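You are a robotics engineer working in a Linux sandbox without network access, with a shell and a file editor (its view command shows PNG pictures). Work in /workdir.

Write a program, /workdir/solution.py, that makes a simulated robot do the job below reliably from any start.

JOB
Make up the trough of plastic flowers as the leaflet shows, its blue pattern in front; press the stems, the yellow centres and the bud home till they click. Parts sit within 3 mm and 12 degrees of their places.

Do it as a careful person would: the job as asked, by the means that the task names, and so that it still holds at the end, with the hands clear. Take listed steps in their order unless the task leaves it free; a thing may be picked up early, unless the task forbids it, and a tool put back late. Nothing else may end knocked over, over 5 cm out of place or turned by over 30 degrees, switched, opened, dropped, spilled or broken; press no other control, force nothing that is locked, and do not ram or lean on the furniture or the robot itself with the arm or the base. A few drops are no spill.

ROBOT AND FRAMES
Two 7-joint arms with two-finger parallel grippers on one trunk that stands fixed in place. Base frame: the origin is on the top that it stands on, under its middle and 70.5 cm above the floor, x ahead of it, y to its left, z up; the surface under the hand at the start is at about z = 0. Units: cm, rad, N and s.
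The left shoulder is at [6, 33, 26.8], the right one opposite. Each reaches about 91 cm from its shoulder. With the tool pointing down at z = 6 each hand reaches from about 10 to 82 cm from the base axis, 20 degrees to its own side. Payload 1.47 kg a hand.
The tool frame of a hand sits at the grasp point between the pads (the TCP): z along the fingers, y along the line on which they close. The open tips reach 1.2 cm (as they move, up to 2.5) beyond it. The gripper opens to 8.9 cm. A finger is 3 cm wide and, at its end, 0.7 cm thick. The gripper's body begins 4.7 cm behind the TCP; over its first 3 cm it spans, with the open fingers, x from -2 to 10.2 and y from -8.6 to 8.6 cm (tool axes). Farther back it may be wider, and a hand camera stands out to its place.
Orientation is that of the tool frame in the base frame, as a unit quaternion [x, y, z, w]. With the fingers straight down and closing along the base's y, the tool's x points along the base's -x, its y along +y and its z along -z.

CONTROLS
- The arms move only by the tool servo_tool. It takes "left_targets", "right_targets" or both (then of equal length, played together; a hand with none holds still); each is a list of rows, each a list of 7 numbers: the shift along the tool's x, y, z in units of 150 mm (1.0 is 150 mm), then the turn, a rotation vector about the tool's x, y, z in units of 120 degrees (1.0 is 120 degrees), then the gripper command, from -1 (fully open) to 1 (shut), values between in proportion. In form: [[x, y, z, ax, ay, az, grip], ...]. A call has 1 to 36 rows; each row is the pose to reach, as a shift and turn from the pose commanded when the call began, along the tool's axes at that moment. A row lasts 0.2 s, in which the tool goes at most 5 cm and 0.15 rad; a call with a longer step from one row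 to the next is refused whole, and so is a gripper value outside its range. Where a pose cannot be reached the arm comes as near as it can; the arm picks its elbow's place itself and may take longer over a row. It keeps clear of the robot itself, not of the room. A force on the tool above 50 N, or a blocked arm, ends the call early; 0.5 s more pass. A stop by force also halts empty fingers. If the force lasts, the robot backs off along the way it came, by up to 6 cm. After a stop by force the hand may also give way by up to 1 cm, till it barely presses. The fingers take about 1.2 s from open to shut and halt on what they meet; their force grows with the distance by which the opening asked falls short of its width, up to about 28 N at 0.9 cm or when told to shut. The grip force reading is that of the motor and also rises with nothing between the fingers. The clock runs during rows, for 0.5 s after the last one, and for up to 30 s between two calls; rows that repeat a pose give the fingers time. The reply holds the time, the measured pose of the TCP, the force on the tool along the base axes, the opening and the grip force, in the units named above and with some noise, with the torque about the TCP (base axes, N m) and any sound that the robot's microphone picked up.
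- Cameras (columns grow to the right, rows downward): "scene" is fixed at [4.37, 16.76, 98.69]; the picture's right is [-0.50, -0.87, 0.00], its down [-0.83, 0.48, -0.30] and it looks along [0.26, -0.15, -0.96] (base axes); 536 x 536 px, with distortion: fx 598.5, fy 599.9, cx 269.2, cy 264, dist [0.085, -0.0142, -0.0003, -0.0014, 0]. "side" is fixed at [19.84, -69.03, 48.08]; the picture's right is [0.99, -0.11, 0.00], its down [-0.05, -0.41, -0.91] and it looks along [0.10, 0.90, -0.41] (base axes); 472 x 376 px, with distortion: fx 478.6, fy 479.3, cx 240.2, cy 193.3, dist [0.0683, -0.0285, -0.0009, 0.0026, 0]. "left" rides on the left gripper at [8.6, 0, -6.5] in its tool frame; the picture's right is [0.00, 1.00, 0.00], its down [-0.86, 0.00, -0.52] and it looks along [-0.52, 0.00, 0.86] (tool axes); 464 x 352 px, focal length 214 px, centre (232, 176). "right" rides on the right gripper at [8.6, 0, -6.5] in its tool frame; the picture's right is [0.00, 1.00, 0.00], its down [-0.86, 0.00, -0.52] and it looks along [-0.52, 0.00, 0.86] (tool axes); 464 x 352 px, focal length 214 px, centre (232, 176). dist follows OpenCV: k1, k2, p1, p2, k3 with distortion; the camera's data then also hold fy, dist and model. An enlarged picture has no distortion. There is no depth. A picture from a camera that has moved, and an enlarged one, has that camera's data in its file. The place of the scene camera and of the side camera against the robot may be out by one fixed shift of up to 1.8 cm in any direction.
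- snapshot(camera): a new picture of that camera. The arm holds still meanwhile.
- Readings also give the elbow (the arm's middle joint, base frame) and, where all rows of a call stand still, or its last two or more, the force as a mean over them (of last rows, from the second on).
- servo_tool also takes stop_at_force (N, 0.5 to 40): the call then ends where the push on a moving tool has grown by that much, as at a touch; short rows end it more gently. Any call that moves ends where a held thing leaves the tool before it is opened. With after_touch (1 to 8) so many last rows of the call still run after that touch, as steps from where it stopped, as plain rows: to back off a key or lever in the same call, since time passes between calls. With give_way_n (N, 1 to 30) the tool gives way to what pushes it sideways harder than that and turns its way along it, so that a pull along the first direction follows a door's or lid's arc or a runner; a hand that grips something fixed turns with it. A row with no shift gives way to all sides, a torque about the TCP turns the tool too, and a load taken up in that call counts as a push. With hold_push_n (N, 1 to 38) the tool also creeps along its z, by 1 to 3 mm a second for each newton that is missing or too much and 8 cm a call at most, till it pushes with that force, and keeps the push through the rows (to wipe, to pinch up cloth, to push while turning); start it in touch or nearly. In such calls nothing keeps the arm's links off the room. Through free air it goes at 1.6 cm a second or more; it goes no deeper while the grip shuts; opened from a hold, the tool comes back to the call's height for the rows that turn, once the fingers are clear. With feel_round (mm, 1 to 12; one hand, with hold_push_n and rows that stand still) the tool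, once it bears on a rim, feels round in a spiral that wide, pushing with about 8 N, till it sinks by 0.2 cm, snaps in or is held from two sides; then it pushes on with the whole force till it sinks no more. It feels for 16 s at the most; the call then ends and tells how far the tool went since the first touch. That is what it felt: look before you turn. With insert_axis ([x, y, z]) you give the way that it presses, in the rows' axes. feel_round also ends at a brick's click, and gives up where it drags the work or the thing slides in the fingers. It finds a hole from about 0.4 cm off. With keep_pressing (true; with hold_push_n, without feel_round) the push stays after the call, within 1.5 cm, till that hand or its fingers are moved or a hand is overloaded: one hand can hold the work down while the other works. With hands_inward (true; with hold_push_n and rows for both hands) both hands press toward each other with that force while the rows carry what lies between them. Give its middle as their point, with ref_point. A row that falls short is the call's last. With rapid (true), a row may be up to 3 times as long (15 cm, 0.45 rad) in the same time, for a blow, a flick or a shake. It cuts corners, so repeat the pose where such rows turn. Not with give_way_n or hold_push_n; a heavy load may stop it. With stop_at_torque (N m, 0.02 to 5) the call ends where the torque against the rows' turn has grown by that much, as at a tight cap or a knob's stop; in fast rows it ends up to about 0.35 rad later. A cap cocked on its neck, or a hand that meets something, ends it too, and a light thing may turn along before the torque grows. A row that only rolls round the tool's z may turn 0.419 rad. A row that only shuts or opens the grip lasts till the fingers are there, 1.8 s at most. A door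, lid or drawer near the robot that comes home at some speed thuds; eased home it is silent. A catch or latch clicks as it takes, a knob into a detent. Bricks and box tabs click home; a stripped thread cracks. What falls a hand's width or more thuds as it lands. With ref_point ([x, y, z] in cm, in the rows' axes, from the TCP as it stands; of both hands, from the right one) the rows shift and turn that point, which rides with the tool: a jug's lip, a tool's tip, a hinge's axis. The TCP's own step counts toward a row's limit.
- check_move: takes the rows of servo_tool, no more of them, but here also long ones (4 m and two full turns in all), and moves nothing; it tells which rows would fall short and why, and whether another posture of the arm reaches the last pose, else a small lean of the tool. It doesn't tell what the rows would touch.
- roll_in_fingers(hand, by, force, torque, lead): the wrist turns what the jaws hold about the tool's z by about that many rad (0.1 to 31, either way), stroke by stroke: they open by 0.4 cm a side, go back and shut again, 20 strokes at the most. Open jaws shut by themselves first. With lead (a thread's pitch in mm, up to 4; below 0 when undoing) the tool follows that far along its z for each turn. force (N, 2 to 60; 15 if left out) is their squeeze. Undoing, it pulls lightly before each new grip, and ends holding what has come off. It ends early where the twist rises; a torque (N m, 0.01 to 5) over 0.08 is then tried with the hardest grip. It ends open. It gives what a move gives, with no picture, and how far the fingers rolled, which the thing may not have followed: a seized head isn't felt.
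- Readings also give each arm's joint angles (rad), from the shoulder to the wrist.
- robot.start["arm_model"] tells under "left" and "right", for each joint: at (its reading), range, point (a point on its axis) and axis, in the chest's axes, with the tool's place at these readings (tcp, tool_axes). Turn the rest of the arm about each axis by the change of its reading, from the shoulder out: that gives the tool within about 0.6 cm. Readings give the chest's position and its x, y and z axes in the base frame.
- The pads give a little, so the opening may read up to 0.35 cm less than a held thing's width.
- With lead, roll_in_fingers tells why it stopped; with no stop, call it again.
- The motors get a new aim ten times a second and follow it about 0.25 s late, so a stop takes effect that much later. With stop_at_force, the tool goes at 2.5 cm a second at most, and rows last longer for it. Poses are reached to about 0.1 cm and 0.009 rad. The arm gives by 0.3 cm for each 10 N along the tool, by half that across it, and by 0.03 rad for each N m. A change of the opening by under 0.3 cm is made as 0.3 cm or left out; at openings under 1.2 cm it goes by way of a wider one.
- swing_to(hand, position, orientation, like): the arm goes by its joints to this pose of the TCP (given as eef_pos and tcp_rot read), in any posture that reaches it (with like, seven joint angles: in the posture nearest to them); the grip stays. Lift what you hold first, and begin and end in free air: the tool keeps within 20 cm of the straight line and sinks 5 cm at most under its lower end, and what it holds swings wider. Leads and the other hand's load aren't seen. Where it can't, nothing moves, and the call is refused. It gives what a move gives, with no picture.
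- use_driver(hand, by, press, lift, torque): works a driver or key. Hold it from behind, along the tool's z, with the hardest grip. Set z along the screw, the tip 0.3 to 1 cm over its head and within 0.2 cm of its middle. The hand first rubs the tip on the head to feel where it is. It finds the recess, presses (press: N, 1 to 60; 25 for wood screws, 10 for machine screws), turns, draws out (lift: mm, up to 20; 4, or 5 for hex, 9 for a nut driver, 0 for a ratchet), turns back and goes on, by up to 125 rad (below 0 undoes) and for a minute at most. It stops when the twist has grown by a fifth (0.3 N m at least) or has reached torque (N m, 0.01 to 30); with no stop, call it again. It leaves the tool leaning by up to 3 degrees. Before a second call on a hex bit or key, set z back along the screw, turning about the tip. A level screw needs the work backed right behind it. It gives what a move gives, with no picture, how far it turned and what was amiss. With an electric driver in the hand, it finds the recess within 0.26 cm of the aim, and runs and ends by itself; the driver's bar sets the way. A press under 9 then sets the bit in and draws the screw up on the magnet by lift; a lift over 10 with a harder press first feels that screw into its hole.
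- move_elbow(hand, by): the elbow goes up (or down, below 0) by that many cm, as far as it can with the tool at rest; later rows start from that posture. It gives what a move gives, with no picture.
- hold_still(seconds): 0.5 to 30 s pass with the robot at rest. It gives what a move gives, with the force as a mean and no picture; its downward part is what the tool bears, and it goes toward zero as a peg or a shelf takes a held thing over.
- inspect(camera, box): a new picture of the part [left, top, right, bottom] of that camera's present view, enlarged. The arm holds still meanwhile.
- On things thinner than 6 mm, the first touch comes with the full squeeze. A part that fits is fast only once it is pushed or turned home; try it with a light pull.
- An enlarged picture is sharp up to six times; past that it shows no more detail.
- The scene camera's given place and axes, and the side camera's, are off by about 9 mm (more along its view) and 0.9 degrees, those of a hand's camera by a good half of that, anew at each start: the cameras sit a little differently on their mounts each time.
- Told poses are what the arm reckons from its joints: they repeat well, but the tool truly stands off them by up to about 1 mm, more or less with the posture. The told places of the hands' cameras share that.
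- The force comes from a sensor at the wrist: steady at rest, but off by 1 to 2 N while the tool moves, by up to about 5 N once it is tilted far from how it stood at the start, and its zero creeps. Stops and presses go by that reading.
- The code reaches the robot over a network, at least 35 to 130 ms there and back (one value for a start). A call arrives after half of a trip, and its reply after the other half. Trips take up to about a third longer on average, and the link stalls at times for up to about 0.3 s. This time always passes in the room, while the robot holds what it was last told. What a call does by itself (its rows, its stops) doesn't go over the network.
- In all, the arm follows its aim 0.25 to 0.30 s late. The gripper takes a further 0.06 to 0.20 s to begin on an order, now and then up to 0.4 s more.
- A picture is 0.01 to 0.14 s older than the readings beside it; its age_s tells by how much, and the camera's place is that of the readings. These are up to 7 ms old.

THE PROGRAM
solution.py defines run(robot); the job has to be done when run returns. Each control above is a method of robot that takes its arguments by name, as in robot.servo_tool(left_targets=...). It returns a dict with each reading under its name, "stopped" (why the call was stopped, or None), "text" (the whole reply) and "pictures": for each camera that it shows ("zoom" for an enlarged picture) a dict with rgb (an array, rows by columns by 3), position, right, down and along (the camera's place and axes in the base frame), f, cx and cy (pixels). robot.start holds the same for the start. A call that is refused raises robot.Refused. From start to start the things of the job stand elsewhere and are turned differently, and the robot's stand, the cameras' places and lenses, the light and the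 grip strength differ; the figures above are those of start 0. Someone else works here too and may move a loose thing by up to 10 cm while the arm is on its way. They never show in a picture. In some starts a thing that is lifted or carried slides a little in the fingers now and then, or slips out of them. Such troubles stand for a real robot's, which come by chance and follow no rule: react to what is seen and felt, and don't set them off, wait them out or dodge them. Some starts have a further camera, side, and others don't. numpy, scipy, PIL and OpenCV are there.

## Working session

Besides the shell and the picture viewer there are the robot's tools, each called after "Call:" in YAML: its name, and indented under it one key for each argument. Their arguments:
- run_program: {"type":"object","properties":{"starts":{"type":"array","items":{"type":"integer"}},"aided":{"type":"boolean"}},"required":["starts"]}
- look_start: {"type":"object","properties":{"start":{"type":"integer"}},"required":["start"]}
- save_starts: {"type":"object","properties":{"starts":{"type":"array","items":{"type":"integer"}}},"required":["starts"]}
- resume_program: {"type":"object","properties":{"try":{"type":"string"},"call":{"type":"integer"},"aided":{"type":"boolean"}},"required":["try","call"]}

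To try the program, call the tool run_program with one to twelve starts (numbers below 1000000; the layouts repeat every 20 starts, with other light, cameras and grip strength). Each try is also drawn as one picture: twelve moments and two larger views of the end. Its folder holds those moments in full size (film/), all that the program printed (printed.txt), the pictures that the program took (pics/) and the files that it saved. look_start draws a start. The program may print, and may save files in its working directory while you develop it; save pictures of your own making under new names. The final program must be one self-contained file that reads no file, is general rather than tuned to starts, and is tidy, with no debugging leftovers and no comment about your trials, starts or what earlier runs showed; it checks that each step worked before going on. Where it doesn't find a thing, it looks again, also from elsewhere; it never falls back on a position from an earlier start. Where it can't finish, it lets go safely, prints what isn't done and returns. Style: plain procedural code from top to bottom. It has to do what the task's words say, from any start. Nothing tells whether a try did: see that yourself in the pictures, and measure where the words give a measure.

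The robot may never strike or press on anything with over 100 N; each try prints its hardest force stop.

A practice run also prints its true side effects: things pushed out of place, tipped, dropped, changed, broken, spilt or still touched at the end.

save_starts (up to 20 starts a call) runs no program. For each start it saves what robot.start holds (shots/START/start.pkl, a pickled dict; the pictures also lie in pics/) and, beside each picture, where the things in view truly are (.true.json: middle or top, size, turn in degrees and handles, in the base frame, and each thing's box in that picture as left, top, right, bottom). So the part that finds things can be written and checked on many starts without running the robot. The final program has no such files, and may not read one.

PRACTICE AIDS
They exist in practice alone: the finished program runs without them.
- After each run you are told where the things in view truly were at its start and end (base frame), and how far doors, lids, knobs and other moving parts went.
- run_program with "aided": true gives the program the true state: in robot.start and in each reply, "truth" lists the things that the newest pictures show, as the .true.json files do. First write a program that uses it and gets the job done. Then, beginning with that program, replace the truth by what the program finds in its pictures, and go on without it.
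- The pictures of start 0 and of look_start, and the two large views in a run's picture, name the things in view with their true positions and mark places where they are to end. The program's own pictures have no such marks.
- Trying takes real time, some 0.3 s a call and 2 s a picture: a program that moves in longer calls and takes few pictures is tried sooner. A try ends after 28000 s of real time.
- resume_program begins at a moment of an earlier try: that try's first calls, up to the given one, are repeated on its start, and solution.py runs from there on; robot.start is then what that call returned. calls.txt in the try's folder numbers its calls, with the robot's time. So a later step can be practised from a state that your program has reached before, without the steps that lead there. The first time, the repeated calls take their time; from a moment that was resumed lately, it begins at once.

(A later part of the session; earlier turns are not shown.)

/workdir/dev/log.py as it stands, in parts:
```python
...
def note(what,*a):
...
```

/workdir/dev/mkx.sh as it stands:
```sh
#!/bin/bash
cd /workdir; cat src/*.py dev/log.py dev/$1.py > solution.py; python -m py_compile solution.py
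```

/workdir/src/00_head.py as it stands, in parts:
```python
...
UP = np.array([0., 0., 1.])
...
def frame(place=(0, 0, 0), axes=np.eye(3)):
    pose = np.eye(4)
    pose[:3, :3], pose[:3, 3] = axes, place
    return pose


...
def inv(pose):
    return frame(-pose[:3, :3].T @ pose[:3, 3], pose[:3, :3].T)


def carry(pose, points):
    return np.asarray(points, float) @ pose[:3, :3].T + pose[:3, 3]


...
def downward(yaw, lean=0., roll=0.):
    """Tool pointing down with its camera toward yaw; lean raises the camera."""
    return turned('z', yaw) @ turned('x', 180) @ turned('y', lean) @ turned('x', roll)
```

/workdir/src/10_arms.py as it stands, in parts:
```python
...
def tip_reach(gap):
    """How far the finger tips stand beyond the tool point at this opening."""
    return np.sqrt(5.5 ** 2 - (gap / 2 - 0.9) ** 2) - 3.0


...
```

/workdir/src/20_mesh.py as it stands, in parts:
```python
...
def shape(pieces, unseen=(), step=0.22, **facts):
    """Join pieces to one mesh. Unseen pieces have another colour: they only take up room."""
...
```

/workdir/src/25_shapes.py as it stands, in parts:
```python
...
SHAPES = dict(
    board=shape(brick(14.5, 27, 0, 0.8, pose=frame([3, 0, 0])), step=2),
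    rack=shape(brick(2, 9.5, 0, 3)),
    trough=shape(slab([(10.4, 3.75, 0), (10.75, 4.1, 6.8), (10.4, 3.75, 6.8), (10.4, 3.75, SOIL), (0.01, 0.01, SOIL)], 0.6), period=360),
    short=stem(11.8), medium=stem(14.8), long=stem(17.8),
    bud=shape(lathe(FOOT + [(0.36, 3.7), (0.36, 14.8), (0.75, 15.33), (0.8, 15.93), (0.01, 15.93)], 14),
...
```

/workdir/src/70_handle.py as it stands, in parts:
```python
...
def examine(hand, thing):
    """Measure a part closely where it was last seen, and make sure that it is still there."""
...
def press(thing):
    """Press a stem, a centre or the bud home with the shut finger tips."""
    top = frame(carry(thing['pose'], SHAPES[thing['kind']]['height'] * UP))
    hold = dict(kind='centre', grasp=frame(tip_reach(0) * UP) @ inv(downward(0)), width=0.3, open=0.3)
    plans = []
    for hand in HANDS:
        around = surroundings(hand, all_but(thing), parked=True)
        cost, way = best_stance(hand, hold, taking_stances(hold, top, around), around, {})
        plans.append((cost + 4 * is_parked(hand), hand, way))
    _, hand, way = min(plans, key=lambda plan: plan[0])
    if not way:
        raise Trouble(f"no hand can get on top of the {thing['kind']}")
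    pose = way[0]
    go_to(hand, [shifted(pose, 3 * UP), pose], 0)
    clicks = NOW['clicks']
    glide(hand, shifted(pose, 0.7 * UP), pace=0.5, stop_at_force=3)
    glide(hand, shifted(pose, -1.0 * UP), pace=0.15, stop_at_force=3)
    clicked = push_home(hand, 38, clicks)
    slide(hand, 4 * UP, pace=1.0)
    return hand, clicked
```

```bash
cd /workdir; cat dev/mock.py; cat /tmp/mock0/notes.txt | cut -c1-170 | tail -60
```

```text
"""Kinematic stand-in with a flat-colour renderer, for dry runs: mock.py start [seed]"""
import sys,pickle,runpy,numpy as np,os,glob,json,cv2,time
from scipy.spatial.transform import Rotation as Rot
os.chdir('/workdir')
G=runpy.run_path(os.environ.get('SOL','solution.py'))['run'].__globals__
for k in 'frame turned shifted inv carry unit tilt heading SHAPES LENS postures tip_reach pads brick lathe HOLES hand_balls apart PIN wrapped'.split(): globals()[k]=G[k]
N=int(sys.argv[1]);rng=np.random.default_rng(int(sys.argv[2]) if len(sys.argv)>2 else N)
st=pickle.load(open(f'shots/{N}/start.pkl','rb'))
T={}
for f in glob.glob(f'shots/{N}/pics/*.true.json'):
    for t in json.load(open(f))['things']: T[(t['name'],tuple(t['centre']))]=t
T=list(T.values());c=[t for t in T if t['name']=='long green stem'][0]['centre'];B=frame([c[0]-13.5,c[1]+2.5,0])
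RGB=dict(green=(70,135,60),red=(190,45,45),pink=(215,100,160),orange=(225,120,40),yellow=(225,195,50),white=(215,215,210),wood=(175,152,112),dark=(40,42,40),black=(20,20,20),line=(130,125,105),ring=(78,76,68),table=(48,56,52))
def ground(P):
    q=carry(inv(B),P);return np.where((abs(q[...,0]-3)<14.5)&(abs(q[...,1])<27),.8,0)
def rest(kind,pose):
    P=carry(pose,SHAPES[kind]['cloud']);return shifted(pose,[0,0,(ground(P)-P[:,2]).max()])
W=[]
def add(kind,colour,pose): W.append(dict(kind=kind,colour=colour,pose=pose));return W[-1]
add('rack','wood',B@frame([13.5,0,.8]))
for k,y in(('medium',7.5),('short',2.5),('long',-2.5),('bud',-7.5)): add(k,'green',B@frame([13.5,y,.8]))
for t in T:
    n=t['name'];kind=[k for k in('trough','leaf','calyx','large','small','centre','stem') if k in n][0]
    if kind=='stem': continue
    col=[k for k in('red','pink','orange','yellow','white') if k in n] or ['green']
    s=-1 if t['centre'][0]<B[0,3] else 1
    R=turned('y',s*t['tilt'])@turned('z',t['yaw']) if kind!='centre' else turned('z',t['yaw'])@turned('y',90)
    if kind=='leaf' and t['tilt']: R=turned('z',t['yaw'])@turned('x',t['tilt'])
    w=add(kind,col[0],rest(kind,frame(t['centre'])@R@frame(-SHAPES[kind]['middle'])))
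    if kind=='trough': TR=w
EXTRA=pickle.load(open('dev/extra.pkl','rb')).get(N,[]) if os.path.exists('dev/extra.pkl') else []
for P in EXTRA: add('centre','yellow',P)
while sum(w['kind']=='centre' for w in W)<3:
    p=np.r_[B[:2,3]+rng.uniform([-16,-15],[-7,18]),1]
    pts=np.vstack([carry(w['pose'],SHAPES[w['kind']]['cloud']) for w in W])
    if np.linalg.norm(pts[:,:2]-p[:2],axis=1).min()>2 and np.hypot(p[0]-6,p[1]-33)>10 and p[0]>11 and abs(p[0]-B[0,3]+11.5)>1.2: add('centre','yellow',rest('centre',frame(p)@turned('z',rng.uniform(0,360))@turned('y',90)@frame([0,0,-1])))
def tris(pieces,size=9):
    t=np.vstack([p[f] for p,f in pieces]);out=[]
    while len(t):
        l=np.linalg.norm(t-np.roll(t,1,1),axis=2);k=l.argmax(1);ar=np.linalg.norm(np.cross(t[:,1]-t[:,0],t[:,2]-t[:,0]),axis=1);big=(l.max(1)>size)
        out.append(t[~big&(ar>1e-5)]);t=t[big&(ar>1e-3)];k=k[big&(ar>1e-3)];i=np.arange(len(t));a,b,c=t[i,k],t[i,k-1],t[i,k-2];m=(a+b)/2
        t=np.r_[np.stack([a,m,c],1),np.stack([m,b,c],1)]
    return np.vstack(out)
MESH={k:[(tris(v['pieces'],2.5),None,0)] for k,v in SHAPES.items() if k not in('trough','board')}
MESH['rack']=[(tris(brick(2,9.5,0,3),2),None,-1)]
tt=tris(SHAPES['trough']['pieces'],2);soil=abs(tt[:,:,2]-6.2).max(1)<.01
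MESH['trough']=[(tt[~soil],None,-.5),(tt[soil],'wood',-1.2)]+[(tris(lathe([(a,0),(b,0)]))+h,c,.2) for h in HOLES for a,b,c in((.01,.52,'black'),(.52,.62,'line'),(.62,.8,'ring'))]
MESH['bud'].append((tris(lathe([(0.8, 15.93), (0.98, 16.64), (0.81, 17.62), (0.19, 18.54), (0.01, 18.54)])),'white',0))
MOUNT={h:frame(rng.normal(0,.35,3),Rot.from_rotvec(rng.normal(0,.005,3)).as_matrix()) for h in('left','right')}
class Mock:
    Refused=type('Refused',(Exception,),{})
    def __init__(s):
        s.start=st;s.r={k:v for k,v in st.items() if k not in('pictures','arm_model')};s.held={'left':None,'right':None};s.pics=0;s.calls=0
        s.P={h:frame(st[h+'_eef_pos'],Rot.from_quat(st[h+'_tcp_rot']).as_matrix()) for h in s.held};s.cmd=dict(s.P);s.gap={h:8.87 for h in s.held};s.F={h:0 for h in s.held};s.warned=set()
    def reply(s,stopped=None,text=''):
        s.calls+=1;r=dict(s.r,stopped=stopped,text=text)
        for h,P in s.P.items():
            r[h+'_eef_pos']=list(P[:3,3].round(2));r[h+'_tcp_rot']=list(Rot.from_matrix(P[:3,:3]).as_quat().round(3));r[h+'_finger_gap']=s.gap[h];r[h+'_contact_force']=[0,0,s.F[h]];r[h+'_grasp_force']=20. if s.held[h] else 0.1
        return r
    def warn(s,t):
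        if t[:30] not in s.warned: s.warned.add(t[:30]);print('   MOCK',round(s.r['time']),t)
    def put(s,h,P,like):
        Q=postures(h,P,960)
        if not len(Q): s.warn(f'UNREACHABLE {h} {P[:3,3]}');return
        q=Q[np.argmin(((Q-like)**2).sum(1))];s.r[h+'_joint angles']=list(q);s.P[h]=P
        if abs(q-like).max()>.7: s.warn(f'JUMP {h} {P[:3,3]}')
        if s.held[h]: s.held[h]['pose']=P@s.held[h]['g']
    def swing_to(s,hand,position,orientation,like=None):
        s.cmd[hand]=frame(position,Rot.from_quat(orientation).as_matrix());s.put(hand,s.cmd[hand],np.array(like));s.r['time']+=3
        w=s.held[hand]
        if w and rng.random()<float(os.environ.get('SLIP',0)):
            s.held[hand]=None;s.gap[hand]=.1;R=[turned('z',0),turned('x',180)][rng.random()<float(os.environ.get('FLIP',0))] if w['kind'] in('leaf','calyx','large','small') else turned('y',90)
            while 1:
                w['pose']=rest(w['kind'],frame(np.r_[B[:2,3]+rng.uniform([-14,-22],[14,22]),1])@turned('z',rng.uniform(0,360))@R@frame(-SHAPES[w['kind']]['middle']))
                if G['cKDTree'](s.pts(w)[:,:2]).query(carry(w['pose'],SHAPES[w['kind']]['cloud'])[:,:2])[0].min()>.3: break
            print('   MOCK slip',w['kind'],w['pose'][:3,3],round(tilt(w['pose'])))
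        return s.reply()
    def pts(s,*but): return np.vstack([carry(w['pose'],SHAPES[w['kind']]['cloud']) for w in W if not any(w is b for b in but)])
    def floor(s,w,pose):
        """height of the origin at which w comes to rest straight below, and what it sits on"""
        k=w['kind'];o=pose[:3,3]
        if tilt(pose)<8:
            if k in('short','medium','long','bud'):
                for hole in carry(TR['pose'],HOLES):
                    if np.linalg.norm(hole[:2]-o[:2])<.2: return hole[2]-2.5+(0 if w.get('snapped') else .14),'hole'
            for u in W:
                if u['kind'] in('short','medium','long') and u is not w and tilt(u['pose'])<8 and k!='trough':
                    d=np.linalg.norm(u['pose'][:2,3]-o[:2]);top=u['pose'][2,3]+SHAPES[u['kind']]['height']
                    if d<.14 or (d<.4 and o[2]<top-.3):
                        if k=='leaf': return u['pose'][2,3]+4.06,u
                        return top-PIN+dict(calyx=0,large=1.16,small=1.76,centre=2.36 if w.get('snapped') else 2.5)[k],u
                    if d<.9 and o[2]>top-.3: return top,'pin top'
        return rest(k,pose)[2,3],None
    def depth(s,h,P):
        w=s.held[h]
        if w: pose=P@w['g'];return s.floor(w,pose)[0]-pose[2,3],w
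        if s.gap[h]<.3:
            tip=carry(P,[0,0,tip_reach(0)])
            for u in W:
                if u['kind'] in('short','medium','long','bud','centre') and tilt(u['pose'])<8 and np.linalg.norm(u['pose'][:2,3]-tip[:2])<.8 and 0<u['pose'][2,3]+SHAPES[u['kind']]['height']-tip[2]<4 and not(u['kind']!='centre' and any(v['kind']=='centre' and np.linalg.norm(v['pose'][:2,3]-tip[:2])<.8 for v in W)): return u['pose'][2,3]+SHAPES[u['kind']]['height']-tip[2],u
        return -1,None
    def servo_tool(s,left_targets=None,right_targets=None,stop_at_force=None,**kw):
        stopped=None;text=''
        for h,rows in(('left',left_targets),('right',right_targets)):
            if rows is None: continue
            assert 1<=len(rows)<=36
            P0=s.cmd[h];last=np.zeros(7);F0=s.F[h]
            for row in map(np.array,rows):
                assert np.linalg.norm((row-last)[:3])*15<=5.001 and np.linalg.norm((row-last)[3:6])*2.0944<=0.15 and abs(row[6])<=1;last=row
                P=s.cmd[h]=P0@frame(row[:3]*15,Rot.from_rotvec(row[3:6]*2.0944).as_matrix());s.r['time']+=.2
                d,w=s.depth(h,P)
                if d*13>float(os.environ.get('SNAP',20)) and not w.get('snapped') and s.floor(w,w['pose'])[1] is not None and w['kind'] in('short','medium','long','bud','centre'):
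                    w['snapped']=True;text='heard: snap'
                    if not s.held[h]: w['pose']=shifted(w['pose'],[0,0,-.14])
                    d,w=s.depth(h,P)
                s.F[h]=max(d,0)*13;s.put(h,shifted(P,[0,0,max(d,0)]),np.array(s.r[h+'_joint angles']))
                if stop_at_force and s.F[h]-F0>stop_at_force: stopped='the force';break
            want=min((1-row[6])*4.45,8.87);w=s.held[h]
            if w and want>s.gap[h]+.05:
                s.held[h]=None;z,on=s.floor(w,w['pose']);fall=w['pose'][2,3]-z;w['pose']=shifted(w['pose'],[0,0,-fall]);s.F[h]=0;s.cmd[h]=s.P[h]
                if on is None and (tilt(w['pose'])<100 and w['kind'] in('leaf','calyx','large','small') or tilt(w['pose'])<36): w['pose']=rest(w['kind'],frame(w['pose'][:3,3])@turned('z',heading(w['pose'])))
                if fall>3.2 or on=='pin top': s.warn(f"DROP {w['kind']} {fall:.1f} {on if not isinstance(on,dict) else ''}")
                w=None
            if not w:
                for u in W:
                    q=carry(inv(s.P[h])@u['pose'],SHAPES[u['kind']]['cloud']);tip=tip_reach(want)
                    q=q[(abs(q[:,0])<1.45)&(q[:,2]<tip-.1)&(q[:,2]>tip-4)&(abs(q[:,1])<s.gap[h]/2+.1)]
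                    if len(q)>3 and np.ptp(q[:,1])>want and want<s.gap[h]:
                        u['g']=shifted(inv(s.P[h])@u['pose'],[0,-(q[:,1].max()+q[:,1].min())/2,0]);s.held[h]=u;u['pose']=s.P[h]@u['g'];want=np.ptp(q[:,1]);break
                s.gap[h]=want
            b=hand_balls(s.gap[h]);p=carry(s.P[h],b[:,:3]);room=min((G['cKDTree'](s.pts(s.held[h])).query(p)[0]-b[:,3]).min(),(p[:,2]-b[:,3]-ground(p)).min())
            if room<-.08 and s.gap[h]>.3: s.warn(f'TOUCH {h} {s.P[h][:3,3]} {room:.2f}')
            s.r['time']+=.5
        return s.reply(stopped,text)
    def hold_still(s,seconds): s.r['time']+=seconds;return s.reply()
    def render(s,h,box):
        s.pics+=1;k=min(464/(box[2]-box[0]),352/(box[3]-box[1]));size=(round((box[2]-box[0])*k),round((box[3]-box[1])*k));f=213.5*k;c=(np.array([232,176])-box[:2])*k
        told=s.P[h]@LENS;E=inv(told@MOUNT[h]);im=np.full((size[1]*2,size[0]*2,3),RGB['table'],np.uint8)
        def paint(items):
            t=np.vstack([i[0] for i in items]);col=np.vstack([np.tile(RGB[i[1]],(len(i[0]),1)) for i in items]);bias=np.concatenate([np.full(len(i[0]),i[2]) for i in items])
            n=unit(np.cross(t[:,1]-t[:,0],t[:,2]-t[:,0]));col=col*(.65+.35*abs(n[:,2:]));q=carry(E,t);ok=q[:,:,2].min(1)>1;q,col,bias=q[ok],col[ok],bias[ok]
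            u=(q[:,:,:2]/q[:,:,2:]*f+c)*2-.5;ok=(u.max(1)>0).all(1)&(u.min(1)<np.array(size)*2).all(1);d=np.linalg.norm(q.mean(1),axis=1)-bias
            u=np.round(np.clip(u,-1e5,1e5)*16).astype(np.int32)
            for i in np.flatnonzero(ok)[np.argsort(-d[ok])]: cv2.fillConvexPoly(im,u[i],col[i].tolist(),shift=4)
        paint([(carry(B,BT),'wood',0)])
        paint([(carry(w['pose'],t),c_ or w['colour'],b) for w in W for t,c_,b in MESH[w['kind']]]+[(carry(s.P[h],tris(pads(s.gap[h])['pieces'],1.5)),'dark',0)])
        im=cv2.GaussianBlur(cv2.resize(im,size,interpolation=cv2.INTER_AREA).astype(np.float32),(0,0),.6)+rng.normal(0,2,(*size[::-1],3))
        im=np.clip(im,0,255).astype(np.uint8)
        if os.environ.get('PICS'): cv2.imwrite(f'/tmp/mock_{s.pics:03d}.png',im[:,:,::-1])
        return dict(rgb=im,position=told[:3,3],right=told[:3,0],down=told[:3,1],along=told[:3,2],f=f,cx=c[0],cy=c[1])
    def inspect(s,camera,box):
        assert 0<=box[0]<box[2]<=464 and 0<=box[1]<box[3]<=352,box
        return dict(pictures=dict(zoom=s.render(camera,box)))
    def snapshot(s,camera): return dict(pictures={camera:s.render(camera,[0,0,464,352]) if camera in s.P else st['pictures'][camera]})
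BT=tris(SHAPES['board']['pieces'],8)
for h in MOUNT: print('   MOCK mount',h,LENS[:3,:3]@MOUNT[h][:3,3],np.degrees(Rot.from_matrix(MOUNT[h][:3,:3]).as_rotvec()))
os.makedirs(f'/tmp/mock{N}',exist_ok=True);os.chdir(f'/tmp/mock{N}');os.system('rm -f n_*');G['NOTES']=open('notes.txt','w');m=Mock();t=time.time();G['run'](m)
bad=0
for w in W:
    if w['kind'] in('rack','trough'): continue
    z,on=m.floor(w,w['pose']);rel=inv(TR['pose'])@w['pose'];spin=wrapped(heading(rel)-60*(w['kind']=='leaf'),SHAPES[w['kind']]['period'])
    if on is None or abs(z-w['pose'][2,3])>.05 or abs(spin)>8 or (SHAPES[w['kind']]['period']==15 and not w.get('snapped')): bad+=1;print('   MOCK not home',w['kind'],w['colour'],rel[:3,3],round(spin))
print(f'MOCK start {N}: {bad} bad, robot time {m.r["time"]:.0f}, pics {m.pics}, calls {m.calls}, cpu {time.time()-t:.0f}, trough {TR["pose"][:3,3]} {heading(TR["pose"]):.0f}')
421 examine-calyx s1.00 [30.51 15.48 13.24] d [ 0.02 -0.    0.  ] r [ 0. -0.  0.] T0
421 SEAT calyx 0 [0.   0.02 0.  ] T0 spin 0 False
439 examine-calyx s1.04 [38.63 14.6   1.42] d [ 0.05  0.   -0.  ] r [-0. -0.  0.] T0
444 GRIP calyx green left c4 lean 0 yaw 26 w3.32 gap 3.3193975299325365 F20.0 [0. 0. 0.] off [-0.  0.  0.] seat
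447 grasp-calyx s1.00 [-0.    0.13  2.72] d [-0.01 -0.    0.02] r [ 0. -0. -0.] gap 3.3193975299325365
457 pin-medium s1.00 [30.52  0.54 19.31] d [ 0.    0.03 -0.  ] r [ 0. -0. -0.] 
458 grasp-calyx s0.99 [0.01 0.13 2.71] d [ 0.01 -0.   -0.01] r [-0. -0. -0.] gap 3.3193975299325365
467 thread (0, 0) left 0.02 entry 3.65 lean 0 yaw 36 off [-0.  0.] [0.   0.   1.53]
474 examine-calyx s1.00 [30.5   0.52 16.24] d [-0.01 -0.01 -0.  ] r [-0.  0.  0.] T0
474 SEAT calyx 2 [ 0.01 -0.01 -0.  ] T0 spin 0 False
492 examine-calyx s1.04 [44.11 20.6   1.42] d [ 0.05  0.   -0.01] r [ 0. -0. -0.] T0
497 GRIP calyx green right c3 lean 0 yaw 99 w3.35 gap 3.3203835845770397 F20.0 [0. 0. 0.] off [-0.  0. -0.] seat
499 grasp-calyx s1.00 [ 0.01 -0.13  2.71] d [0.01 0.   0.02] r [-0. -0. -0.] gap 3.3203835845770397
510 pin-long s1.00 [30.5   8.01 22.32] d [-0.01  0.01  0.01] r [-0. -0. -0.] 
511 grasp-calyx s1.00 [ 0.02 -0.13  2.71] d [ 0.   -0.   -0.01] r [ 0. -0.  0.] gap 3.3203835845770397
519 thread (0, 0) left 0.00 entry 3.65 lean 0 yaw 144 off [-0.01 -0.  ] [0.   0.   1.44]
526 examine-calyx s1.00 [30.52  8.   19.23] d [ 0.02 -0.02 -0.02] r [-0.  0.  0.] T0
526 SEAT calyx 1 [ 0.02  0.02 -0.02] T0 spin 0 False
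540 examine-large s1.03 [ 19.7  -15.08   1.98] d [-0.01 -0.01 -0.03] r [ 0. -0. -0.] T0
545 GRIP large red left c3 lean 0 yaw 63 w5.72 gap 5.728138969237332 F20.0 [0. 0. 0.] off [ 0.   -0.01 -0.  ] seat
547 grasp-large s0.99 [ 0.   -0.    3.05] d [ 0.   -0.    0.02] r [-0. -0.  0.] gap 5.728138969237332
561 pin-short s1.00 [30.49 15.48 16.3 ] d [ 0.    0.01 -0.  ] r [-0. -0. -0.] 
562 grasp-large s0.99 [-0.   -0.    3.06] d [-0.01 -0.    0.01] r [0. 0. 0.] gap 5.728138969237332
569 thread (0, 0) left 0.01 entry 2.49 lean 0 yaw 90 off [-0.01  0.  ] [0.   0.   1.43]
578 examine-large s0.99 [30.48 15.48 14.97] d [-0.01 -0.    0.01] r [-0.  0. -0.] T0
578 SEAT large 0 [ 0.   -0.01  0.01] T0 spin -0 False
589 examine-large s1.03 [ 43.4  -17.51   1.97] d [-0.02 -0.03 -0.03] r [ 1.  0. -0.] T0
595 GRIP large orange left c1 lean 0 yaw 279 w6.00 gap 5.999995915713047 F20.0 [0. 0. 0.] off [-0.  0.  0.] seat
599 grasp-large s1.00 [ 0.02 -0.01  3.  ] d [ 0.02 -0.    0.01] r [ 0.  0. -0.] gap 5.999995915713047
609 pin-medium s1.00 [30.53  0.53 19.3 ] d [ 0.01 -0.01 -0.01] r [-0. -0.  0.] 
610 grasp-large s0.98 [ 0.02 -0.    2.99] d [ 0.    0.   -0.01] r [-0. -0. -0.] gap 5.999995915713047
618 thread (0, 0) left 0.03 entry 2.49 lean 0 yaw 60 off [0.   0.01] [0.   0.   1.59]
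626 examine-large s1.00 [30.52  0.53 17.97] d [-0.01  0.    0.02] r [ 0.  0. -0.] T0
626 SEAT large 2 [-0.   -0.01  0.02] T0 spin -0 False
637 examine-large s1.03 [ 33.51 -14.8    1.97] d [-0.02 -0.02 -0.02] r [0. 0. 0.] T0
642 GRIP large pink left c2 lean 0 yaw 270 w5.72 gap 5.726128773677895 F20.0 [0. 0. 0.] off [0. 0. 0.] seat
644 grasp-large s0.97 [ 0.02 -0.    3.05] d [ 0.02 -0.01  0.01] r [0. 0. 0.] gap 5.726128773677895
657 pin-long s1.00 [30.51  8.01 22.31] d [ 0.01  0.   -0.02] r [-0.  0. -0.] 
658 grasp-large s0.99 [ 0.02 -0.    3.05] d [-0.01  0.    0.  ] r [-0. -0.  0.] gap 5.726128773677895
666 thread (0, 0) left 0.01 entry 2.49 lean 0 yaw 30 off [ 0. -0.] [0.   0.   1.51]
673 examine-large s0.99 [30.5   8.01 20.98] d [-0.01 -0.    0.02] r [-0. -0.  0.] T0
673 SEAT large 1 [ 0.   -0.01  0.02] T0 spin 0 False
685 examine-small s0.97 [17.53 -5.81  1.06] d [ 0.12 -0.07  0.07] r [  0. -16.   3.] T16
690 GRIP small red left c12 lean 1 yaw 0 w3.98 gap 3.982268112908541 F20.0 [0. 0. 0.] off [0. 0. 0.] seat
692 grasp-small s0.98 [ 0.93 -0.05  3.25] d [-0.01  0.01 -0.02] r [-0. -0.  0.] gap 3.982268112908541
707 pin-short s1.00 [30.49 15.47 16.3 ] d [-0.   -0.01  0.  ] r [-0. -0. -0.] 
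708 grasp-small s0.99 [ 0.93 -0.05  3.25] d [-0. -0.  0.] r [-0. -0. -0.] gap 3.982268112908541
713 thread (0, 0) left -0.10 entry 0.69 lean -15 yaw 72 off [-0. -0.] [0. 0. 0.]
720 examine-small s0.00 [30.49 15.48 15.34] d [0. 0. 0.] r [0. 0. 0.] T0
720 Traceback (most recent call last):
  File "solution.py", line 1796, in run
    fit_part(kind, colour, hole)
    ~~~~~~~~^^^^^^^^^^^^^^^^^^^^
  File "solution.py", line 1731, in fit_part
    examine(hand, thing)
    ~~~~~~~^^^^^^^^^^^^^
  File "solution.py", line 1472, in examine
    raise Trouble(f'the {colour} {kind} is not where it was')
<run_path>.Trouble: the red small is not where it was
```

```bash
cd /workdir; python - <<'E'
import re
p='src/80_job.py';s=open(p).read()
s=s.replace("""    examine(hand, thing)
    note('seat'""","""    if kind != 'small':
        examine(hand, thing)
    note('seat'""")
open(p,'w').write(s)
E
dev/mkx.sh t10; export OMP_NUM_THREADS=1 OPENBLAS_NUM_THREADS=1; timeout 550 python dev/mock.py 0 | tail; tail -50 /tmp/mock0/notes.txt | cut -c1-170
```

```text
                    ~~~~~^^^^^^^
  File "solution.py", line 1656, in press
    raise Trouble(f"no hand can get on top of the {thing['kind']}")
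<run_path>.Trouble: no hand can get on top of the centre

   MOCK not home bud green [ 7.5 13.5  0. ] 0
   MOCK not home centre yellow [-20.19 -13.25   0.01] 2
   MOCK not home centre yellow [-7.5  -0.04 14.35] -2
   MOCK not home centre yellow [-6.01 -7.66  0.8 ] -7
MOCK start 0: 4 bad, robot time 910, pics 152, calls 616, cpu 111, trough [30.5  8.   0.8] -90
658 grasp-large s0.99 [ 0.02 -0.    3.05] d [-0.01  0.    0.  ] r [-0. -0.  0.] gap 5.726128773677895
666 thread (0, 0) left 0.01 entry 2.49 lean 0 yaw 30 off [ 0. -0.] [0.   0.   1.51]
673 examine-large s0.99 [30.5   8.01 20.98] d [-0.01 -0.    0.02] r [-0. -0.  0.] T0
673 SEAT large 1 [ 0.   -0.01  0.02] T0 spin 0 False
685 examine-small s0.97 [17.53 -5.81  1.06] d [ 0.12 -0.07  0.07] r [  0. -16.   3.] T16
690 GRIP small red left c12 lean 1 yaw 0 w3.98 gap 3.982268112908541 F20.0 [0. 0. 0.] off [0. 0. 0.] seat
692 grasp-small s0.98 [ 0.93 -0.05  3.25] d [-0.01  0.01 -0.02] r [-0. -0.  0.] gap 3.982268112908541
707 pin-short s1.00 [30.49 15.47 16.3 ] d [-0.   -0.01  0.  ] r [-0. -0. -0.] 
708 grasp-small s0.99 [ 0.93 -0.05  3.25] d [-0. -0.  0.] r [-0. -0. -0.] gap 3.982268112908541
713 thread (0, 0) left -0.10 entry 0.69 lean -15 yaw 72 off [-0. -0.] [0. 0. 0.]
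715 SEAT small 0 [0. 0. 0.] T0 spin 0 False
727 examine-small s1.02 [44.29 -4.62  1.77] d [-0.03 -0.03 -0.02] r [-0.  0.  0.] T0
733 GRIP small orange left c8 lean -15 yaw 257 w3.98 gap 4.0053822772098115 F20.0 [0. 0. 0.] off [-0.  0.  0.] seat
737 grasp-small s0.98 [ 0.41 -0.06  3.28] d [ 0.01 -0.    0.01] r [ 0. -0.  0.] gap 4.0053822772098115
750 pin-medium s1.00 [30.53  0.52 19.3 ] d [ 0.   -0.01 -0.  ] r [ 0. -0.  0.] 
750 grasp-small s0.99 [ 0.41 -0.06  3.28] d [ 0.  0. -0.] r [-0. -0.  0.] gap 4.0053822772098115
756 thread (0, 0) left -0.10 entry 0.69 lean -15 yaw 0 off [0. 0.] [0. 0. 0.]
759 SEAT small 2 [0. 0. 0.] T0 spin 0 False
770 examine-small s1.04 [36.09 -8.1   1.77] d [-0.04 -0.01 -0.01] r [ 0.  0. -0.] T0
775 GRIP small pink left c6 lean 0 yaw 157 w3.98 gap 3.9825377567301032 F20.0 [0. 0. 0.] off [-0. -0.  0.] seat
776 grasp-small s0.99 [ 0.   -0.05  3.56] d [ 0.01 -0.    0.02] r [0. 0. 0.] gap 3.9825377567301032
789 pin-long s1.00 [30.5   7.99 22.29] d [-0.01 -0.02 -0.02] r [-0.  0. -0.] 
790 grasp-small s0.96 [ 0.   -0.05  3.56] d [ 0.    0.   -0.01] r [-0. -0.  0.] gap 3.9825377567301032
796 thread (0, 0) left -0.11 entry 0.89 lean 0 yaw 288 off [0.01 0.  ] [0. 0. 0.]
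798 SEAT small 1 [0. 0. 0.] T0 spin 0 False
811 examine-centre s1.00 [20.21  1.89  1.66] d [-0.02 -0.   -0.09] r [-2.  6. -1.] T90
821 GRIP centre yellow left c23 lean 0 yaw 195 w1.61 gap 1.6129461497357336 F20.0 [0. 0. 0.] off [ 0.  0. -0.] stage
829 grasp-centre s1.00 [ 1.34 -0.    2.08] d [-0.01 -0.    0.03] r [-0.  0.  0.] gap 1.6129461497357336
836 down [ 37.02 -12.86   1.63] lean 0 yaw 240 [0. 0. 0.]
847 examine-centre s1.00 [ 37.53 -11.97   1.67] d [0.01 0.02 0.04] r [ 0. -0.  0.] T89
854 GRIP centre yellow left c14 lean 1 yaw 60 w1.61 gap 1.6099965171075123 F20.0 [0. 0. 0.] off [-0.01 -0.   -0.  ] stage
860 grasp-centre s1.00 [-2.46 -0.    2.06] d [ 0.03 -0.    0.02] r [ 0. -0. -0.] gap 1.6099965171075123
870 down [ 37.02 -11.99   0.86] lean 60 yaw 0 [0. 0. 0.]
883 examine-centre s1.04 [ 37.05 -12.01   1.83] d [ 0.03 -0.02 -0.02] r [  0.  -0. 106.] T0
888 GRIP centre yellow left c5 lean 0 yaw 241 w1.61 gap 1.5966249465181304 F20.0 [0. 0. 0.] off [-0.    0.    0.01] seat
890 grasp-centre s1.00 [ 0.01 -0.    3.47] d [ 0.   -0.    0.02] r [ 0. -0. -1.] gap 1.5966249465181304
902 pin-short s1.00 [30.49 15.47 16.3 ] d [-0.  0.  0.] r [-0.  0.  0.] 
902 grasp-centre s1.00 [ 0.03 -0.    3.45] d [ 0.02  0.   -0.02] r [-0.  0.  0.] gap 1.5966249465181304
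907 thread (0, 0) left -0.10 entry 0.54 lean 0 yaw 314 off [-0. -0.] [0. 0. 0.]
910 Traceback (most recent call last):
  File "solution.py", line 1797, in run
    fit_part(kind, colour, hole)
    ~~~~~~~~^^^^^^^^^^^^^^^^^^^^
  File "solution.py", line 1730, in fit_part
    hand, thing['clicked'] = press(thing)
                             ~~~~~^^^^^^^
  File "solution.py", line 1656, in press
    raise Trouble(f"no hand can get on top of the {thing['kind']}")
<run_path>.Trouble: no hand can get on top of the centre
```

```bash
cd /workdir; python - <<'E'
p='src/70_handle.py';s=open(p).read()
s=s.replace("""    top = frame(carry(thing['pose'], SHAPES[thing['kind']]['height'] * UP))
    hold = dict(kind='centre', grasp=frame(tip_reach(0) * UP) @ inv(downward(0)), width=0.3, open=0.3)
""","""    head = frame(-SHAPES['centre']['height'] * UP)
    top = frame(carry(thing['pose'], SHAPES[thing['kind']]['height'] * UP)) @ head
    hold = dict(kind='centre', grasp=frame(tip_reach(0) * UP) @ inv(downward(0)) @ head, width=0.3, open=0.3)
""")
open(p,'w').write(s)
E
dev/mkx.sh t10
```

```text
(no output)
```

Call:
run_program:
  starts: [20,22]
  aided: true

```text
start 20: the program ran to its end; ended at 107 s after 79 calls; force stops 0; side effects: fl stem1 is still touched; picture: runs/018_start20/film.png
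truly, at the start (base frame, cm): white flower trough middle [30.5, 8.0, 4.2], turned -90.0 degrees; leaf pair middle [26.8, 32.0, 1.7], turned -34.0 degrees; green calyx middle [17.7, 18.4, 0.6], turned -109.0 degrees; large red petal cup middle [19.7, -15.1, 2.0], turned 63.0 degrees; small red petal cup middle [17.5, -5.8, 1.1], turned -162.0 degrees; leaf pair middle [33.5, 30.5, 1.7], turned -90.0 degrees; green calyx middle [38.6, 14.6, 1.4], turned 44.0 degrees; large pink petal cup middle [33.5, -14.8, 2.0], turned -90.0 degrees; small pink petal cup middle [36.1, -8.1, 1.8], turned -5.0 degrees; leaf pair middle [42.5, 30.5, 1.7], turned -90.0 degrees; green calyx middle [44.1, 20.6, 1.4], turned -63.0 degrees; large orange petal cup middle [43.4, -17.5, 2.0], turned 9.0 degrees; small orange petal cup middle [44.3, -4.6, 1.8], turned 23.0 degrees; short green stem middle [44.0, 10.5, 6.7], turned 0.0 degrees; yellow flower centre middle [16.3, 27.9, 0.8], turned -163.0 degrees; long green stem middle [44.0, 5.5, 9.7], turned 0.0 degrees
truly, at the end (base frame, cm): white flower trough middle [30.5, 8.0, 4.2], turned -90.0 degrees; leaf pair middle [26.8, 32.0, 1.7], turned -34.0 degrees; green calyx middle [17.7, 18.4, 0.6], turned -109.0 degrees; large red petal cup middle [19.7, -15.1, 2.0], turned 63.0 degrees; small red petal cup middle [17.5, -5.8, 1.1], turned -162.0 degrees; leaf pair middle [33.5, 30.5, 1.7], turned -90.0 degrees; green calyx middle [38.6, 14.6, 1.4], turned 44.0 degrees; large pink petal cup middle [33.5, -14.8, 2.0], turned -90.0 degrees; small pink petal cup middle [36.1, -8.1, 1.8], turned -5.0 degrees; leaf pair middle [42.5, 30.5, 1.7], turned -90.0 degrees; green calyx middle [44.1, 20.6, 1.4], turned -63.0 degrees; large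 orange petal cup middle [43.4, -17.5, 2.0], turned 9.0 degrees; small orange petal cup middle [44.3, -4.6, 1.8], turned 23.0 degrees; short green stem middle [30.5, 15.4, 15.4], turned 49.0 degrees; yellow flower centre middle [16.3, 27.9, 0.8], turned -163.0 degrees; long green stem middle [44.0, 5.5, 9.7], turned 0.0 degrees
~~~~~~~~~~~~~~~~~~~~~~^^^^^^^^^^^^
  File "solution.py", line 1484, in measure_holes
    raise Trouble('the hole in the trough was not found')
<run_path>.Trouble: the hole in the trough was not found

start 22: the program ran to its end; ended at 309 s after 234 calls; force stops 0; side effects: none; picture: runs/018_start22/film.png
truly, at the start (base frame, cm): white flower trough middle [30.5, 18.0, 4.2], turned -90.0 degrees; leaf pair middle [18.1, 39.7, 0.9], turned -178.0 degrees; green calyx middle [18.2, 29.9, 0.6], turned 165.0 degrees; large red petal cup middle [24.5, -4.8, 2.0], turned -90.0 degrees; small red petal cup middle [19.2, 5.5, 1.8], turned -123.0 degrees; leaf pair middle [33.5, 40.5, 1.7], turned -90.0 degrees; green calyx middle [39.5, 27.5, 1.4], turned 81.0 degrees; large pink petal cup middle [33.5, -4.8, 2.0], turned -90.0 degrees; small pink petal cup middle [34.2, 2.5, 1.8], turned 11.0 degrees; leaf pair middle [42.5, 40.5, 1.7], turned -90.0 degrees; green calyx middle [44.4, 30.0, 1.4], turned -5.0 degrees; large orange petal cup middle [42.5, -4.8, 2.0], turned -90.0 degrees; small orange petal cup middle [44.5, 2.8, 1.8], turned -90.0 degrees; short green stem middle [44.0, 20.5, 6.7], turned 0.0 degrees; yellow flower centre middle [23.3, 10.7, 1.6], turned -134.0 degrees; long green stem middle [44.0, 15.5, 9.7], turned 0.0 degrees
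truly, at the end (base frame, cm): white flower trough middle [30.3, 18.1, 4.2], turned -89.0 degrees; leaf pair middle [18.1, 39.7, 0.9], turned -178.0 degrees; green calyx middle [18.2, 29.9, 0.6], turned 165.0 degrees; large red petal cup middle [24.5, -4.8, 2.0], turned -90.0 degrees; small red petal cup middle [19.2, 5.5, 1.8], turned -123.0 degrees; leaf pair middle [25.0, 40.1, 1.7], turned -87.0 degrees; green calyx middle [39.5, 27.5, 1.4], turned 81.0 degrees; large pink petal cup middle [33.5, -4.8, 2.0], turned -90.0 degrees; small pink petal cup middle [34.2, 2.5, 1.8], turned 11.0 degrees; leaf pair middle [42.5, 40.5, 1.7], turned -90.0 degrees; green calyx middle [44.4, 30.0, 1.4], turned -5.0 degrees; large orange petal cup middle [42.5, -4.8, 2.0], turned -90.0 degrees; small orange petal cup middle [44.5, 2.8, 1.8], turned -90.0 degrees; short green stem middle [30.3, 25.6, 10.4], turned 143.0 degrees; yellow flower centre middle [23.4, 10.7, 1.6], turned -134.0 degrees; long green stem middle [30.3, 18.1, 13.4], turned 165.0 degrees
ile "solution.py", line 1528, in measure_grasp
    raise Trouble(f'the {colour} {kind} is not in the fingers as it should be')
<run_path>.Trouble: the green leaf is not in the fingers as it should be
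```

```bash
cd /workdir; cut -c1-170 runs/018_start20/notes.txt | head -12; cut -c1-170 runs/018_start22/notes.txt | head -50; ls runs/018_start20 runs/018_start20/pics | tail -30; cat dev/ml.py dev/lib.py
```

```text
54 missing []
82 examine-short s0.97 [43.92 10.46  6.69] d [-0.05 -0.01  0.02] r [ 0.  0. -4.] T0
91 GRIP short green left c6 lean -30 yaw 176 w0.82 gap 0.84 F28.6 [-0.1  0.2  0.4] off [ 0.06 -0.01  0.  ] seat
96 grasp-short s0.98 [ 2.98 -0.01  6.9 ] d [-0.02 -0.02  0.01] r [-0. -0. -0.] gap 0.84
107 Traceback (most recent call last):
  File "solution.py", line 1798, in run
    fit_part(kind, colour, hole)
    ~~~~~~~~^^^^^^^^^^^^^^^^^^^^
  File "solution.py", line 1729, in fit_part
    put_on(hand, hole)
    ~~~~~~^^^^^^^^^^^^
  File "solution.py", line 1695, in put_on
50 missing []
76 examine-short s0.98 [44.   20.53  6.62] d [ 0.05 -0.02 -0.02] r [-0.  0.  3.] T0
84 GRIP short green left c5 lean 0 yaw 243 w0.82 gap 0.84 F28.3 [ 0.1  0.2 -0.1] off [ 0.03 -0.02 -0.04] seat
89 grasp-short s0.98 [0.   0.   7.96] d [0.   0.04 0.02] r [-0.  0. -1.] gap 0.84
101 holes-trough s1.19 [30.49 17.97  4.16] d [ 0.02 -0.1  -0.04] r [0. 0. 0.] 
102 grasp-short s1.00 [0.   0.02 7.95] d [-0.    0.02 -0.01] r [-0.  0. -1.] gap 0.84
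111 thread (0, 0) left 0.09 entry 2.50 lean 0 yaw 28 off [ 0.05 -0.01] [-0.1 -0.1  0.1]
114 push 4 True [-6.7  0.9 20.8] [ 0.1   0.   -0.17]
127 examine-short s0.99 [30.29 25.55 10.41] d [-0.19  0.07  0.05] r [-0. -0.  0.] T0
127 SEAT short 0 [-0.07 -0.19  0.05] T0 spin 0 True
138 examine-medium s1.00 [43.98 25.5   8.12] d [ 0.02 -0.06 -0.07] r [-0. -0. -6.] T0
146 GRIP medium green left c2 lean 0 yaw 324 w0.82 gap 0.84 F28.1 [-0.3  0.1 -0.1] off [-0.02 -0.01  0.04] seat
151 grasp-medium s0.99 [ 0.04  0.05 11.02] d [-0.01  0.01  0.  ] r [-0. -0.  0.] gap 0.84
162 holes-trough s1.18 [30.35 18.07  4.18] d [-0.14  0.1   0.02] r [0. 0. 1.] 
163 grasp-medium s0.95 [ 0.01  0.02 11.02] d [-0.03 -0.03  0.  ] r [ 0. -0.  2.] gap 0.84
172 thread (0, 0) left 0.08 entry 2.50 lean 0 yaw 243 off [-0.01  0.03] [0.1 0.2 0.5]
176 push 5 False [-1.6  2.  22.6] [ 0.04 -0.1  -0.06]
192 push 6 True [-1.   0.1 24.1] [ 0.02 -0.02 -0.17]
201 examine-medium s1.00 [30.38 10.58 11.9 ] d [-0.06  0.01  0.02] r [ 0.  0. -0.] T0
201 SEAT medium 2 [-0.02 -0.07  0.02] T0 spin -0 True
212 examine-long s0.99 [43.98 15.5   9.64] d [ 0.01 -0.05 -0.04] r [ -0.   0. -10.] T0
220 GRIP long green left c2 lean 0 yaw 291 w0.82 gap 0.84 F27.7 [0.2 0.2 0. ] off [-0.06  0.04  0.07] seat
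225 grasp-long s0.96 [ 0.12  0.03 14.06] d [0.04 0.11 0.01] r [-0.  0.  1.] gap 0.84
238 holes-trough s1.29 [30.37 18.02  4.15] d [ 0.02 -0.05 -0.02] r [0. 0. 0.] 
239 grasp-long s0.98 [ 0.06  0.02 14.05] d [-0.07 -0.01 -0.01] r [-0. -0.  0.] gap 0.84
248 thread (0, 0) left 0.12 entry 2.50 lean 0 yaw 92 off [ 0.01 -0.05] [-0.5  0.3  0.2]
252 push 5 False [-2.9  0.7 22.9] [ 0.11 -0.1  -0.06]
268 push 6 True [-2.3  0.8 24.1] [ 0.03 -0.03 -0.17]
278 examine-long s1.00 [30.39 18.04 13.34] d [ 0.02  0.02 -0.01] r [ 0. -0.  0.] T0
278 SEAT long 1 [-0.02  0.03 -0.01] T0 spin 0 True
296 examine-leaf s0.53 [33.51 40.51  1.63] d [ 0.02 -0.08 -0.  ] r [-0.  0.  0.] T0
304 GRIP leaf green left c11 lean 0 yaw 271 w2.05 gap 1.49 F0.1 [-0.1  0.3 -0.4] off [ 0.02  0.03 -0.  ] seat
308 grasp-leaf s0.00 [ 0.02 -0.    2.95] d [0. 0. 0.] r [0. 0. 0.] gap 1.49
308 Traceback (most recent call last):
  File "solution.py", line 1798, in run
    fit_part(kind, colour, hole)
    ~~~~~~~~^^^^^^^^^^^^^^^^^^^^
  File "solution.py", line 1722, in fit_part
    plan = pick_up(thing, goal)
  File "solution.py", line 1571, in pick_up
    measure_grasp(hand)
    ~~~~~~~~~~~~~^^^^^^
  File "solution.py", line 1528, in measure_grasp
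    raise Trouble(f'the {colour} {kind} is not in the fingers as it should be')
<run_path>.Trouble: the green leaf is not in the fingers as it should be

045_zoom.json
045_zoom.png
048_zoom.json
048_zoom.png
049_zoom.json
049_zoom.png
050_zoom.json
050_zoom.png
054_zoom.json
054_zoom.png
055_zoom.json
055_zoom.png
056_zoom.json
056_zoom.png
059_zoom.json
059_zoom.png
060_zoom.json
060_zoom.png
061_zoom.json
061_zoom.png
069_zoom.json
069_zoom.png
072_zoom.json
072_zoom.png
083_zoom.json
083_zoom.png
089_zoom.json
089_zoom.png
092_zoom.json
092_zoom.png
import sys,re,pickle,cv2,numpy as np
# usage: ml.py log.pkl regex out cols scale
L=pickle.load(open(sys.argv[1],'rb')); pat=sys.argv[2]; out=sys.argv[3]; cols=int(sys.argv[4]); sc=float(sys.argv[5])
gam=float(sys.argv[6]) if len(sys.argv)>6 else 1
ims=[]
for i,d in enumerate(L):
    if not re.match(pat,d['tag']): continue
    if 'rgb' not in d: d['rgb']=cv2.imdecode(d['jpg'],1)
    im=(255*(d['rgb'][:,:,::-1]/255.)**gam).astype(np.uint8)
    im=cv2.resize(im,None,fx=sc,fy=sc,interpolation=cv2.INTER_CUBIC if sc>1 else cv2.INTER_AREA)
    cv2.putText(im,f"{i} {d['tag']}",(3,14),0,0.5,(0,255,255),1); ims.append(im)
H=max(i.shape[0] for i in ims);W=max(i.shape[1] for i in ims)
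ims=[np.pad(i,((0,H-i.shape[0]),(0,W-i.shape[1]),(0,0))) for i in ims]
while len(ims)%cols: ims.append(ims[0]*0)
cv2.imwrite(out,np.vstack([np.hstack(ims[j:j+cols]) for j in range(0,len(ims),cols)]))
import sys,os,pickle,json,time
os.chdir('/workdir')
def load_src(*names):
    for n in names: exec(compile(open(f'src/{n}.py').read(),n,'exec'),globals())
import glob
load_src(*[os.path.basename(f)[:-3] for f in sorted(glob.glob('src/*.py'))])
np.set_printoptions(suppress=True,linewidth=200,precision=3)
CAL={'left':([-0.137,0.599,-0.192],[-0.289,0.195,-0.317]),'right':([-0.548,0.447,0.88],[-0.203,-0.086,-0.054])}
def setup(n=0):
    st=pickle.load(open(f'shots/{n}/start.pkl','rb'));NOW['read']=st;read_arms(st)
    for h in HANDS:
        ARMS[h]['cast']=colour_cast(st['pictures'][h]['rgb'])
        if n==0: ARMS[h]['mount']=frame(LENS[:3,:3].T@CAL[h][0],Rotation.from_rotvec(np.radians(CAL[h][1])).as_matrix())
    return st
def V(d):
    if 'rgb' not in d: d['rgb']=cv2.imdecode(d['jpg'],1)
    NOW['read']=d['read'];return as_view(d,d['hand'])
def draw(view,form,pose,colour=None,others=(),k=1.0,gam=0.8,text=''):
    im=(255*(np.clip(view['smooth'][:,:,::-1],0,255)/255)**gam).astype(np.uint8);im=cv2.resize(im,None,fx=k,fy=k,interpolation=cv2.INTER_CUBIC)
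    pts=carry(pose,outline(view,form,pose,600)[0])
    if len(pts):
        fr=in_sight(view,pts,others)
        for u,f in zip(pixels(view,pts)[0],fr): cv2.circle(im,tuple(np.round(((u+.5)*k-.5)*8).astype(int).tolist()),4,(255,255,255) if f else (255,0,0),-1,cv2.LINE_AA,3)
    cv2.putText(im,text,(3,14),0,0.5,(0,255,255),1)
    return im
def sheet(ims,cols,out='dev/v.png'):
    H=max(i.shape[0] for i in ims);W=max(i.shape[1] for i in ims)
    ims=[np.pad(i,((0,H-i.shape[0]),(0,W-i.shape[1]),(0,0))) for i in ims]
    while len(ims)%cols: ims.append(ims[0]*0)
    cv2.imwrite(out,np.vstack([np.hstack(ims[j:j+cols]) for j in range(0,len(ims),cols)]))
def ps(p): return f"{p[:3,3]} tilt {tilt(p):.1f} hd {heading(p):.1f}"
def truth(n):
    d={}
    for f in glob.glob(f'shots/{n}/pics/*.true.json'):
        for t in json.load(open(f))['things']: d[(t['name'],tuple(t['centre']))]=t
    return list(d.values())
def true_bench(n):
    t=[t for t in truth(n) if t['name']=='long green stem'][0]['centre'];return np.array([t[0]-13.5,t[1]+2.5])
def setup(n=0):
    st=pickle.load(open(f'shots/{n}/start.pkl','rb'));NOW['read']=st;read_arms(st);NOW['bench']=frame([*true_bench(n),0])
    for h in HANDS:
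        ARMS[h]['cast']=colour_cast(st['pictures'][h]['rgb']);ARMS[h]['view']=as_view(st['pictures'][h],h)
        if n==0: ARMS[h]['mount']=frame(LENS[:3,:3].T@MIX[h][0],Rotation.from_rotvec(np.radians(MIX[h][1])).as_matrix())
    return st
MIX={'left':([-0.094,0.567,-0.048],[-0.402,0.253,-0.485]),'right':([-0.517,0.302,0.951],[-0.248,0.145,0.015])}
def survey_log(n):
    setup(n%20);L=pickle.load(open(sorted(glob.glob(f'runs/01[789]_start{n}/log.pkl'))[-1],'rb'))
    for h in HANDS: ARMS[h]['mount'],ARMS[h]['cast']=L[-1][h]
    vs=[V(d) for d in L[:-1]];NOW['unknown']=[]
    return vs,[vs[k] for k in(1,4,6,8,12,15,17,19)]
DEBUG=1
```

```bash
cd /workdir; cat > dev/ov.py <<'E'
import sys,glob,cv2,numpy as np,re
# ov.py folder t0 t1 [cols] [scale] [regex]
d=sys.argv[1];d=d if '/' in d else sorted(glob.glob(f'/workdir/runs/*_start{d}'))[-1]
t0,t1=float(sys.argv[2]),float(sys.argv[3]);cols=int(sys.argv[4]) if len(sys.argv)>4 else 3;sc=float(sys.argv[5]) if len(sys.argv)>5 else 1;rx=sys.argv[6] if len(sys.argv)>6 else ''
ims=[cv2.resize(cv2.imread(f),None,fx=sc,fy=sc,interpolation=cv2.INTER_AREA if sc<1 else cv2.INTER_CUBIC) for f in sorted(glob.glob(d+'/n_*.jpg')) if t0<=float(f.split('/n_')[1][:6])<=t1 and re.search(rx,f.split('/')[-1])]
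H=max(i.shape[0] for i in ims);W=max(i.shape[1] for i in ims)
ims=[np.pad(i,((0,H-i.shape[0]),(0,W-i.shape[1]),(0,0))) for i in ims]
while len(ims)%cols: ims.append(ims[0]*0)
cv2.imwrite('/workdir/dev/v.png',np.vstack([np.hstack(ims[j:j+cols]) for j in range(0,len(ims),cols)]))
E
python dev/ov.py 22 270 310 3; python - <<'E'
import cv2,numpy as np
a=[cv2.imread(f'/workdir/runs/018_start20/pics/{k}_zoom.png') for k in ('083','089','092')]
H=max(i.shape[0] for i in a);cv2.imwrite('/workdir/dev/w.png',np.hstack([np.pad(i,((0,H-i.shape[0]),(0,0),(0,0))) for i in a]))
E
```

```text
(no output)
```

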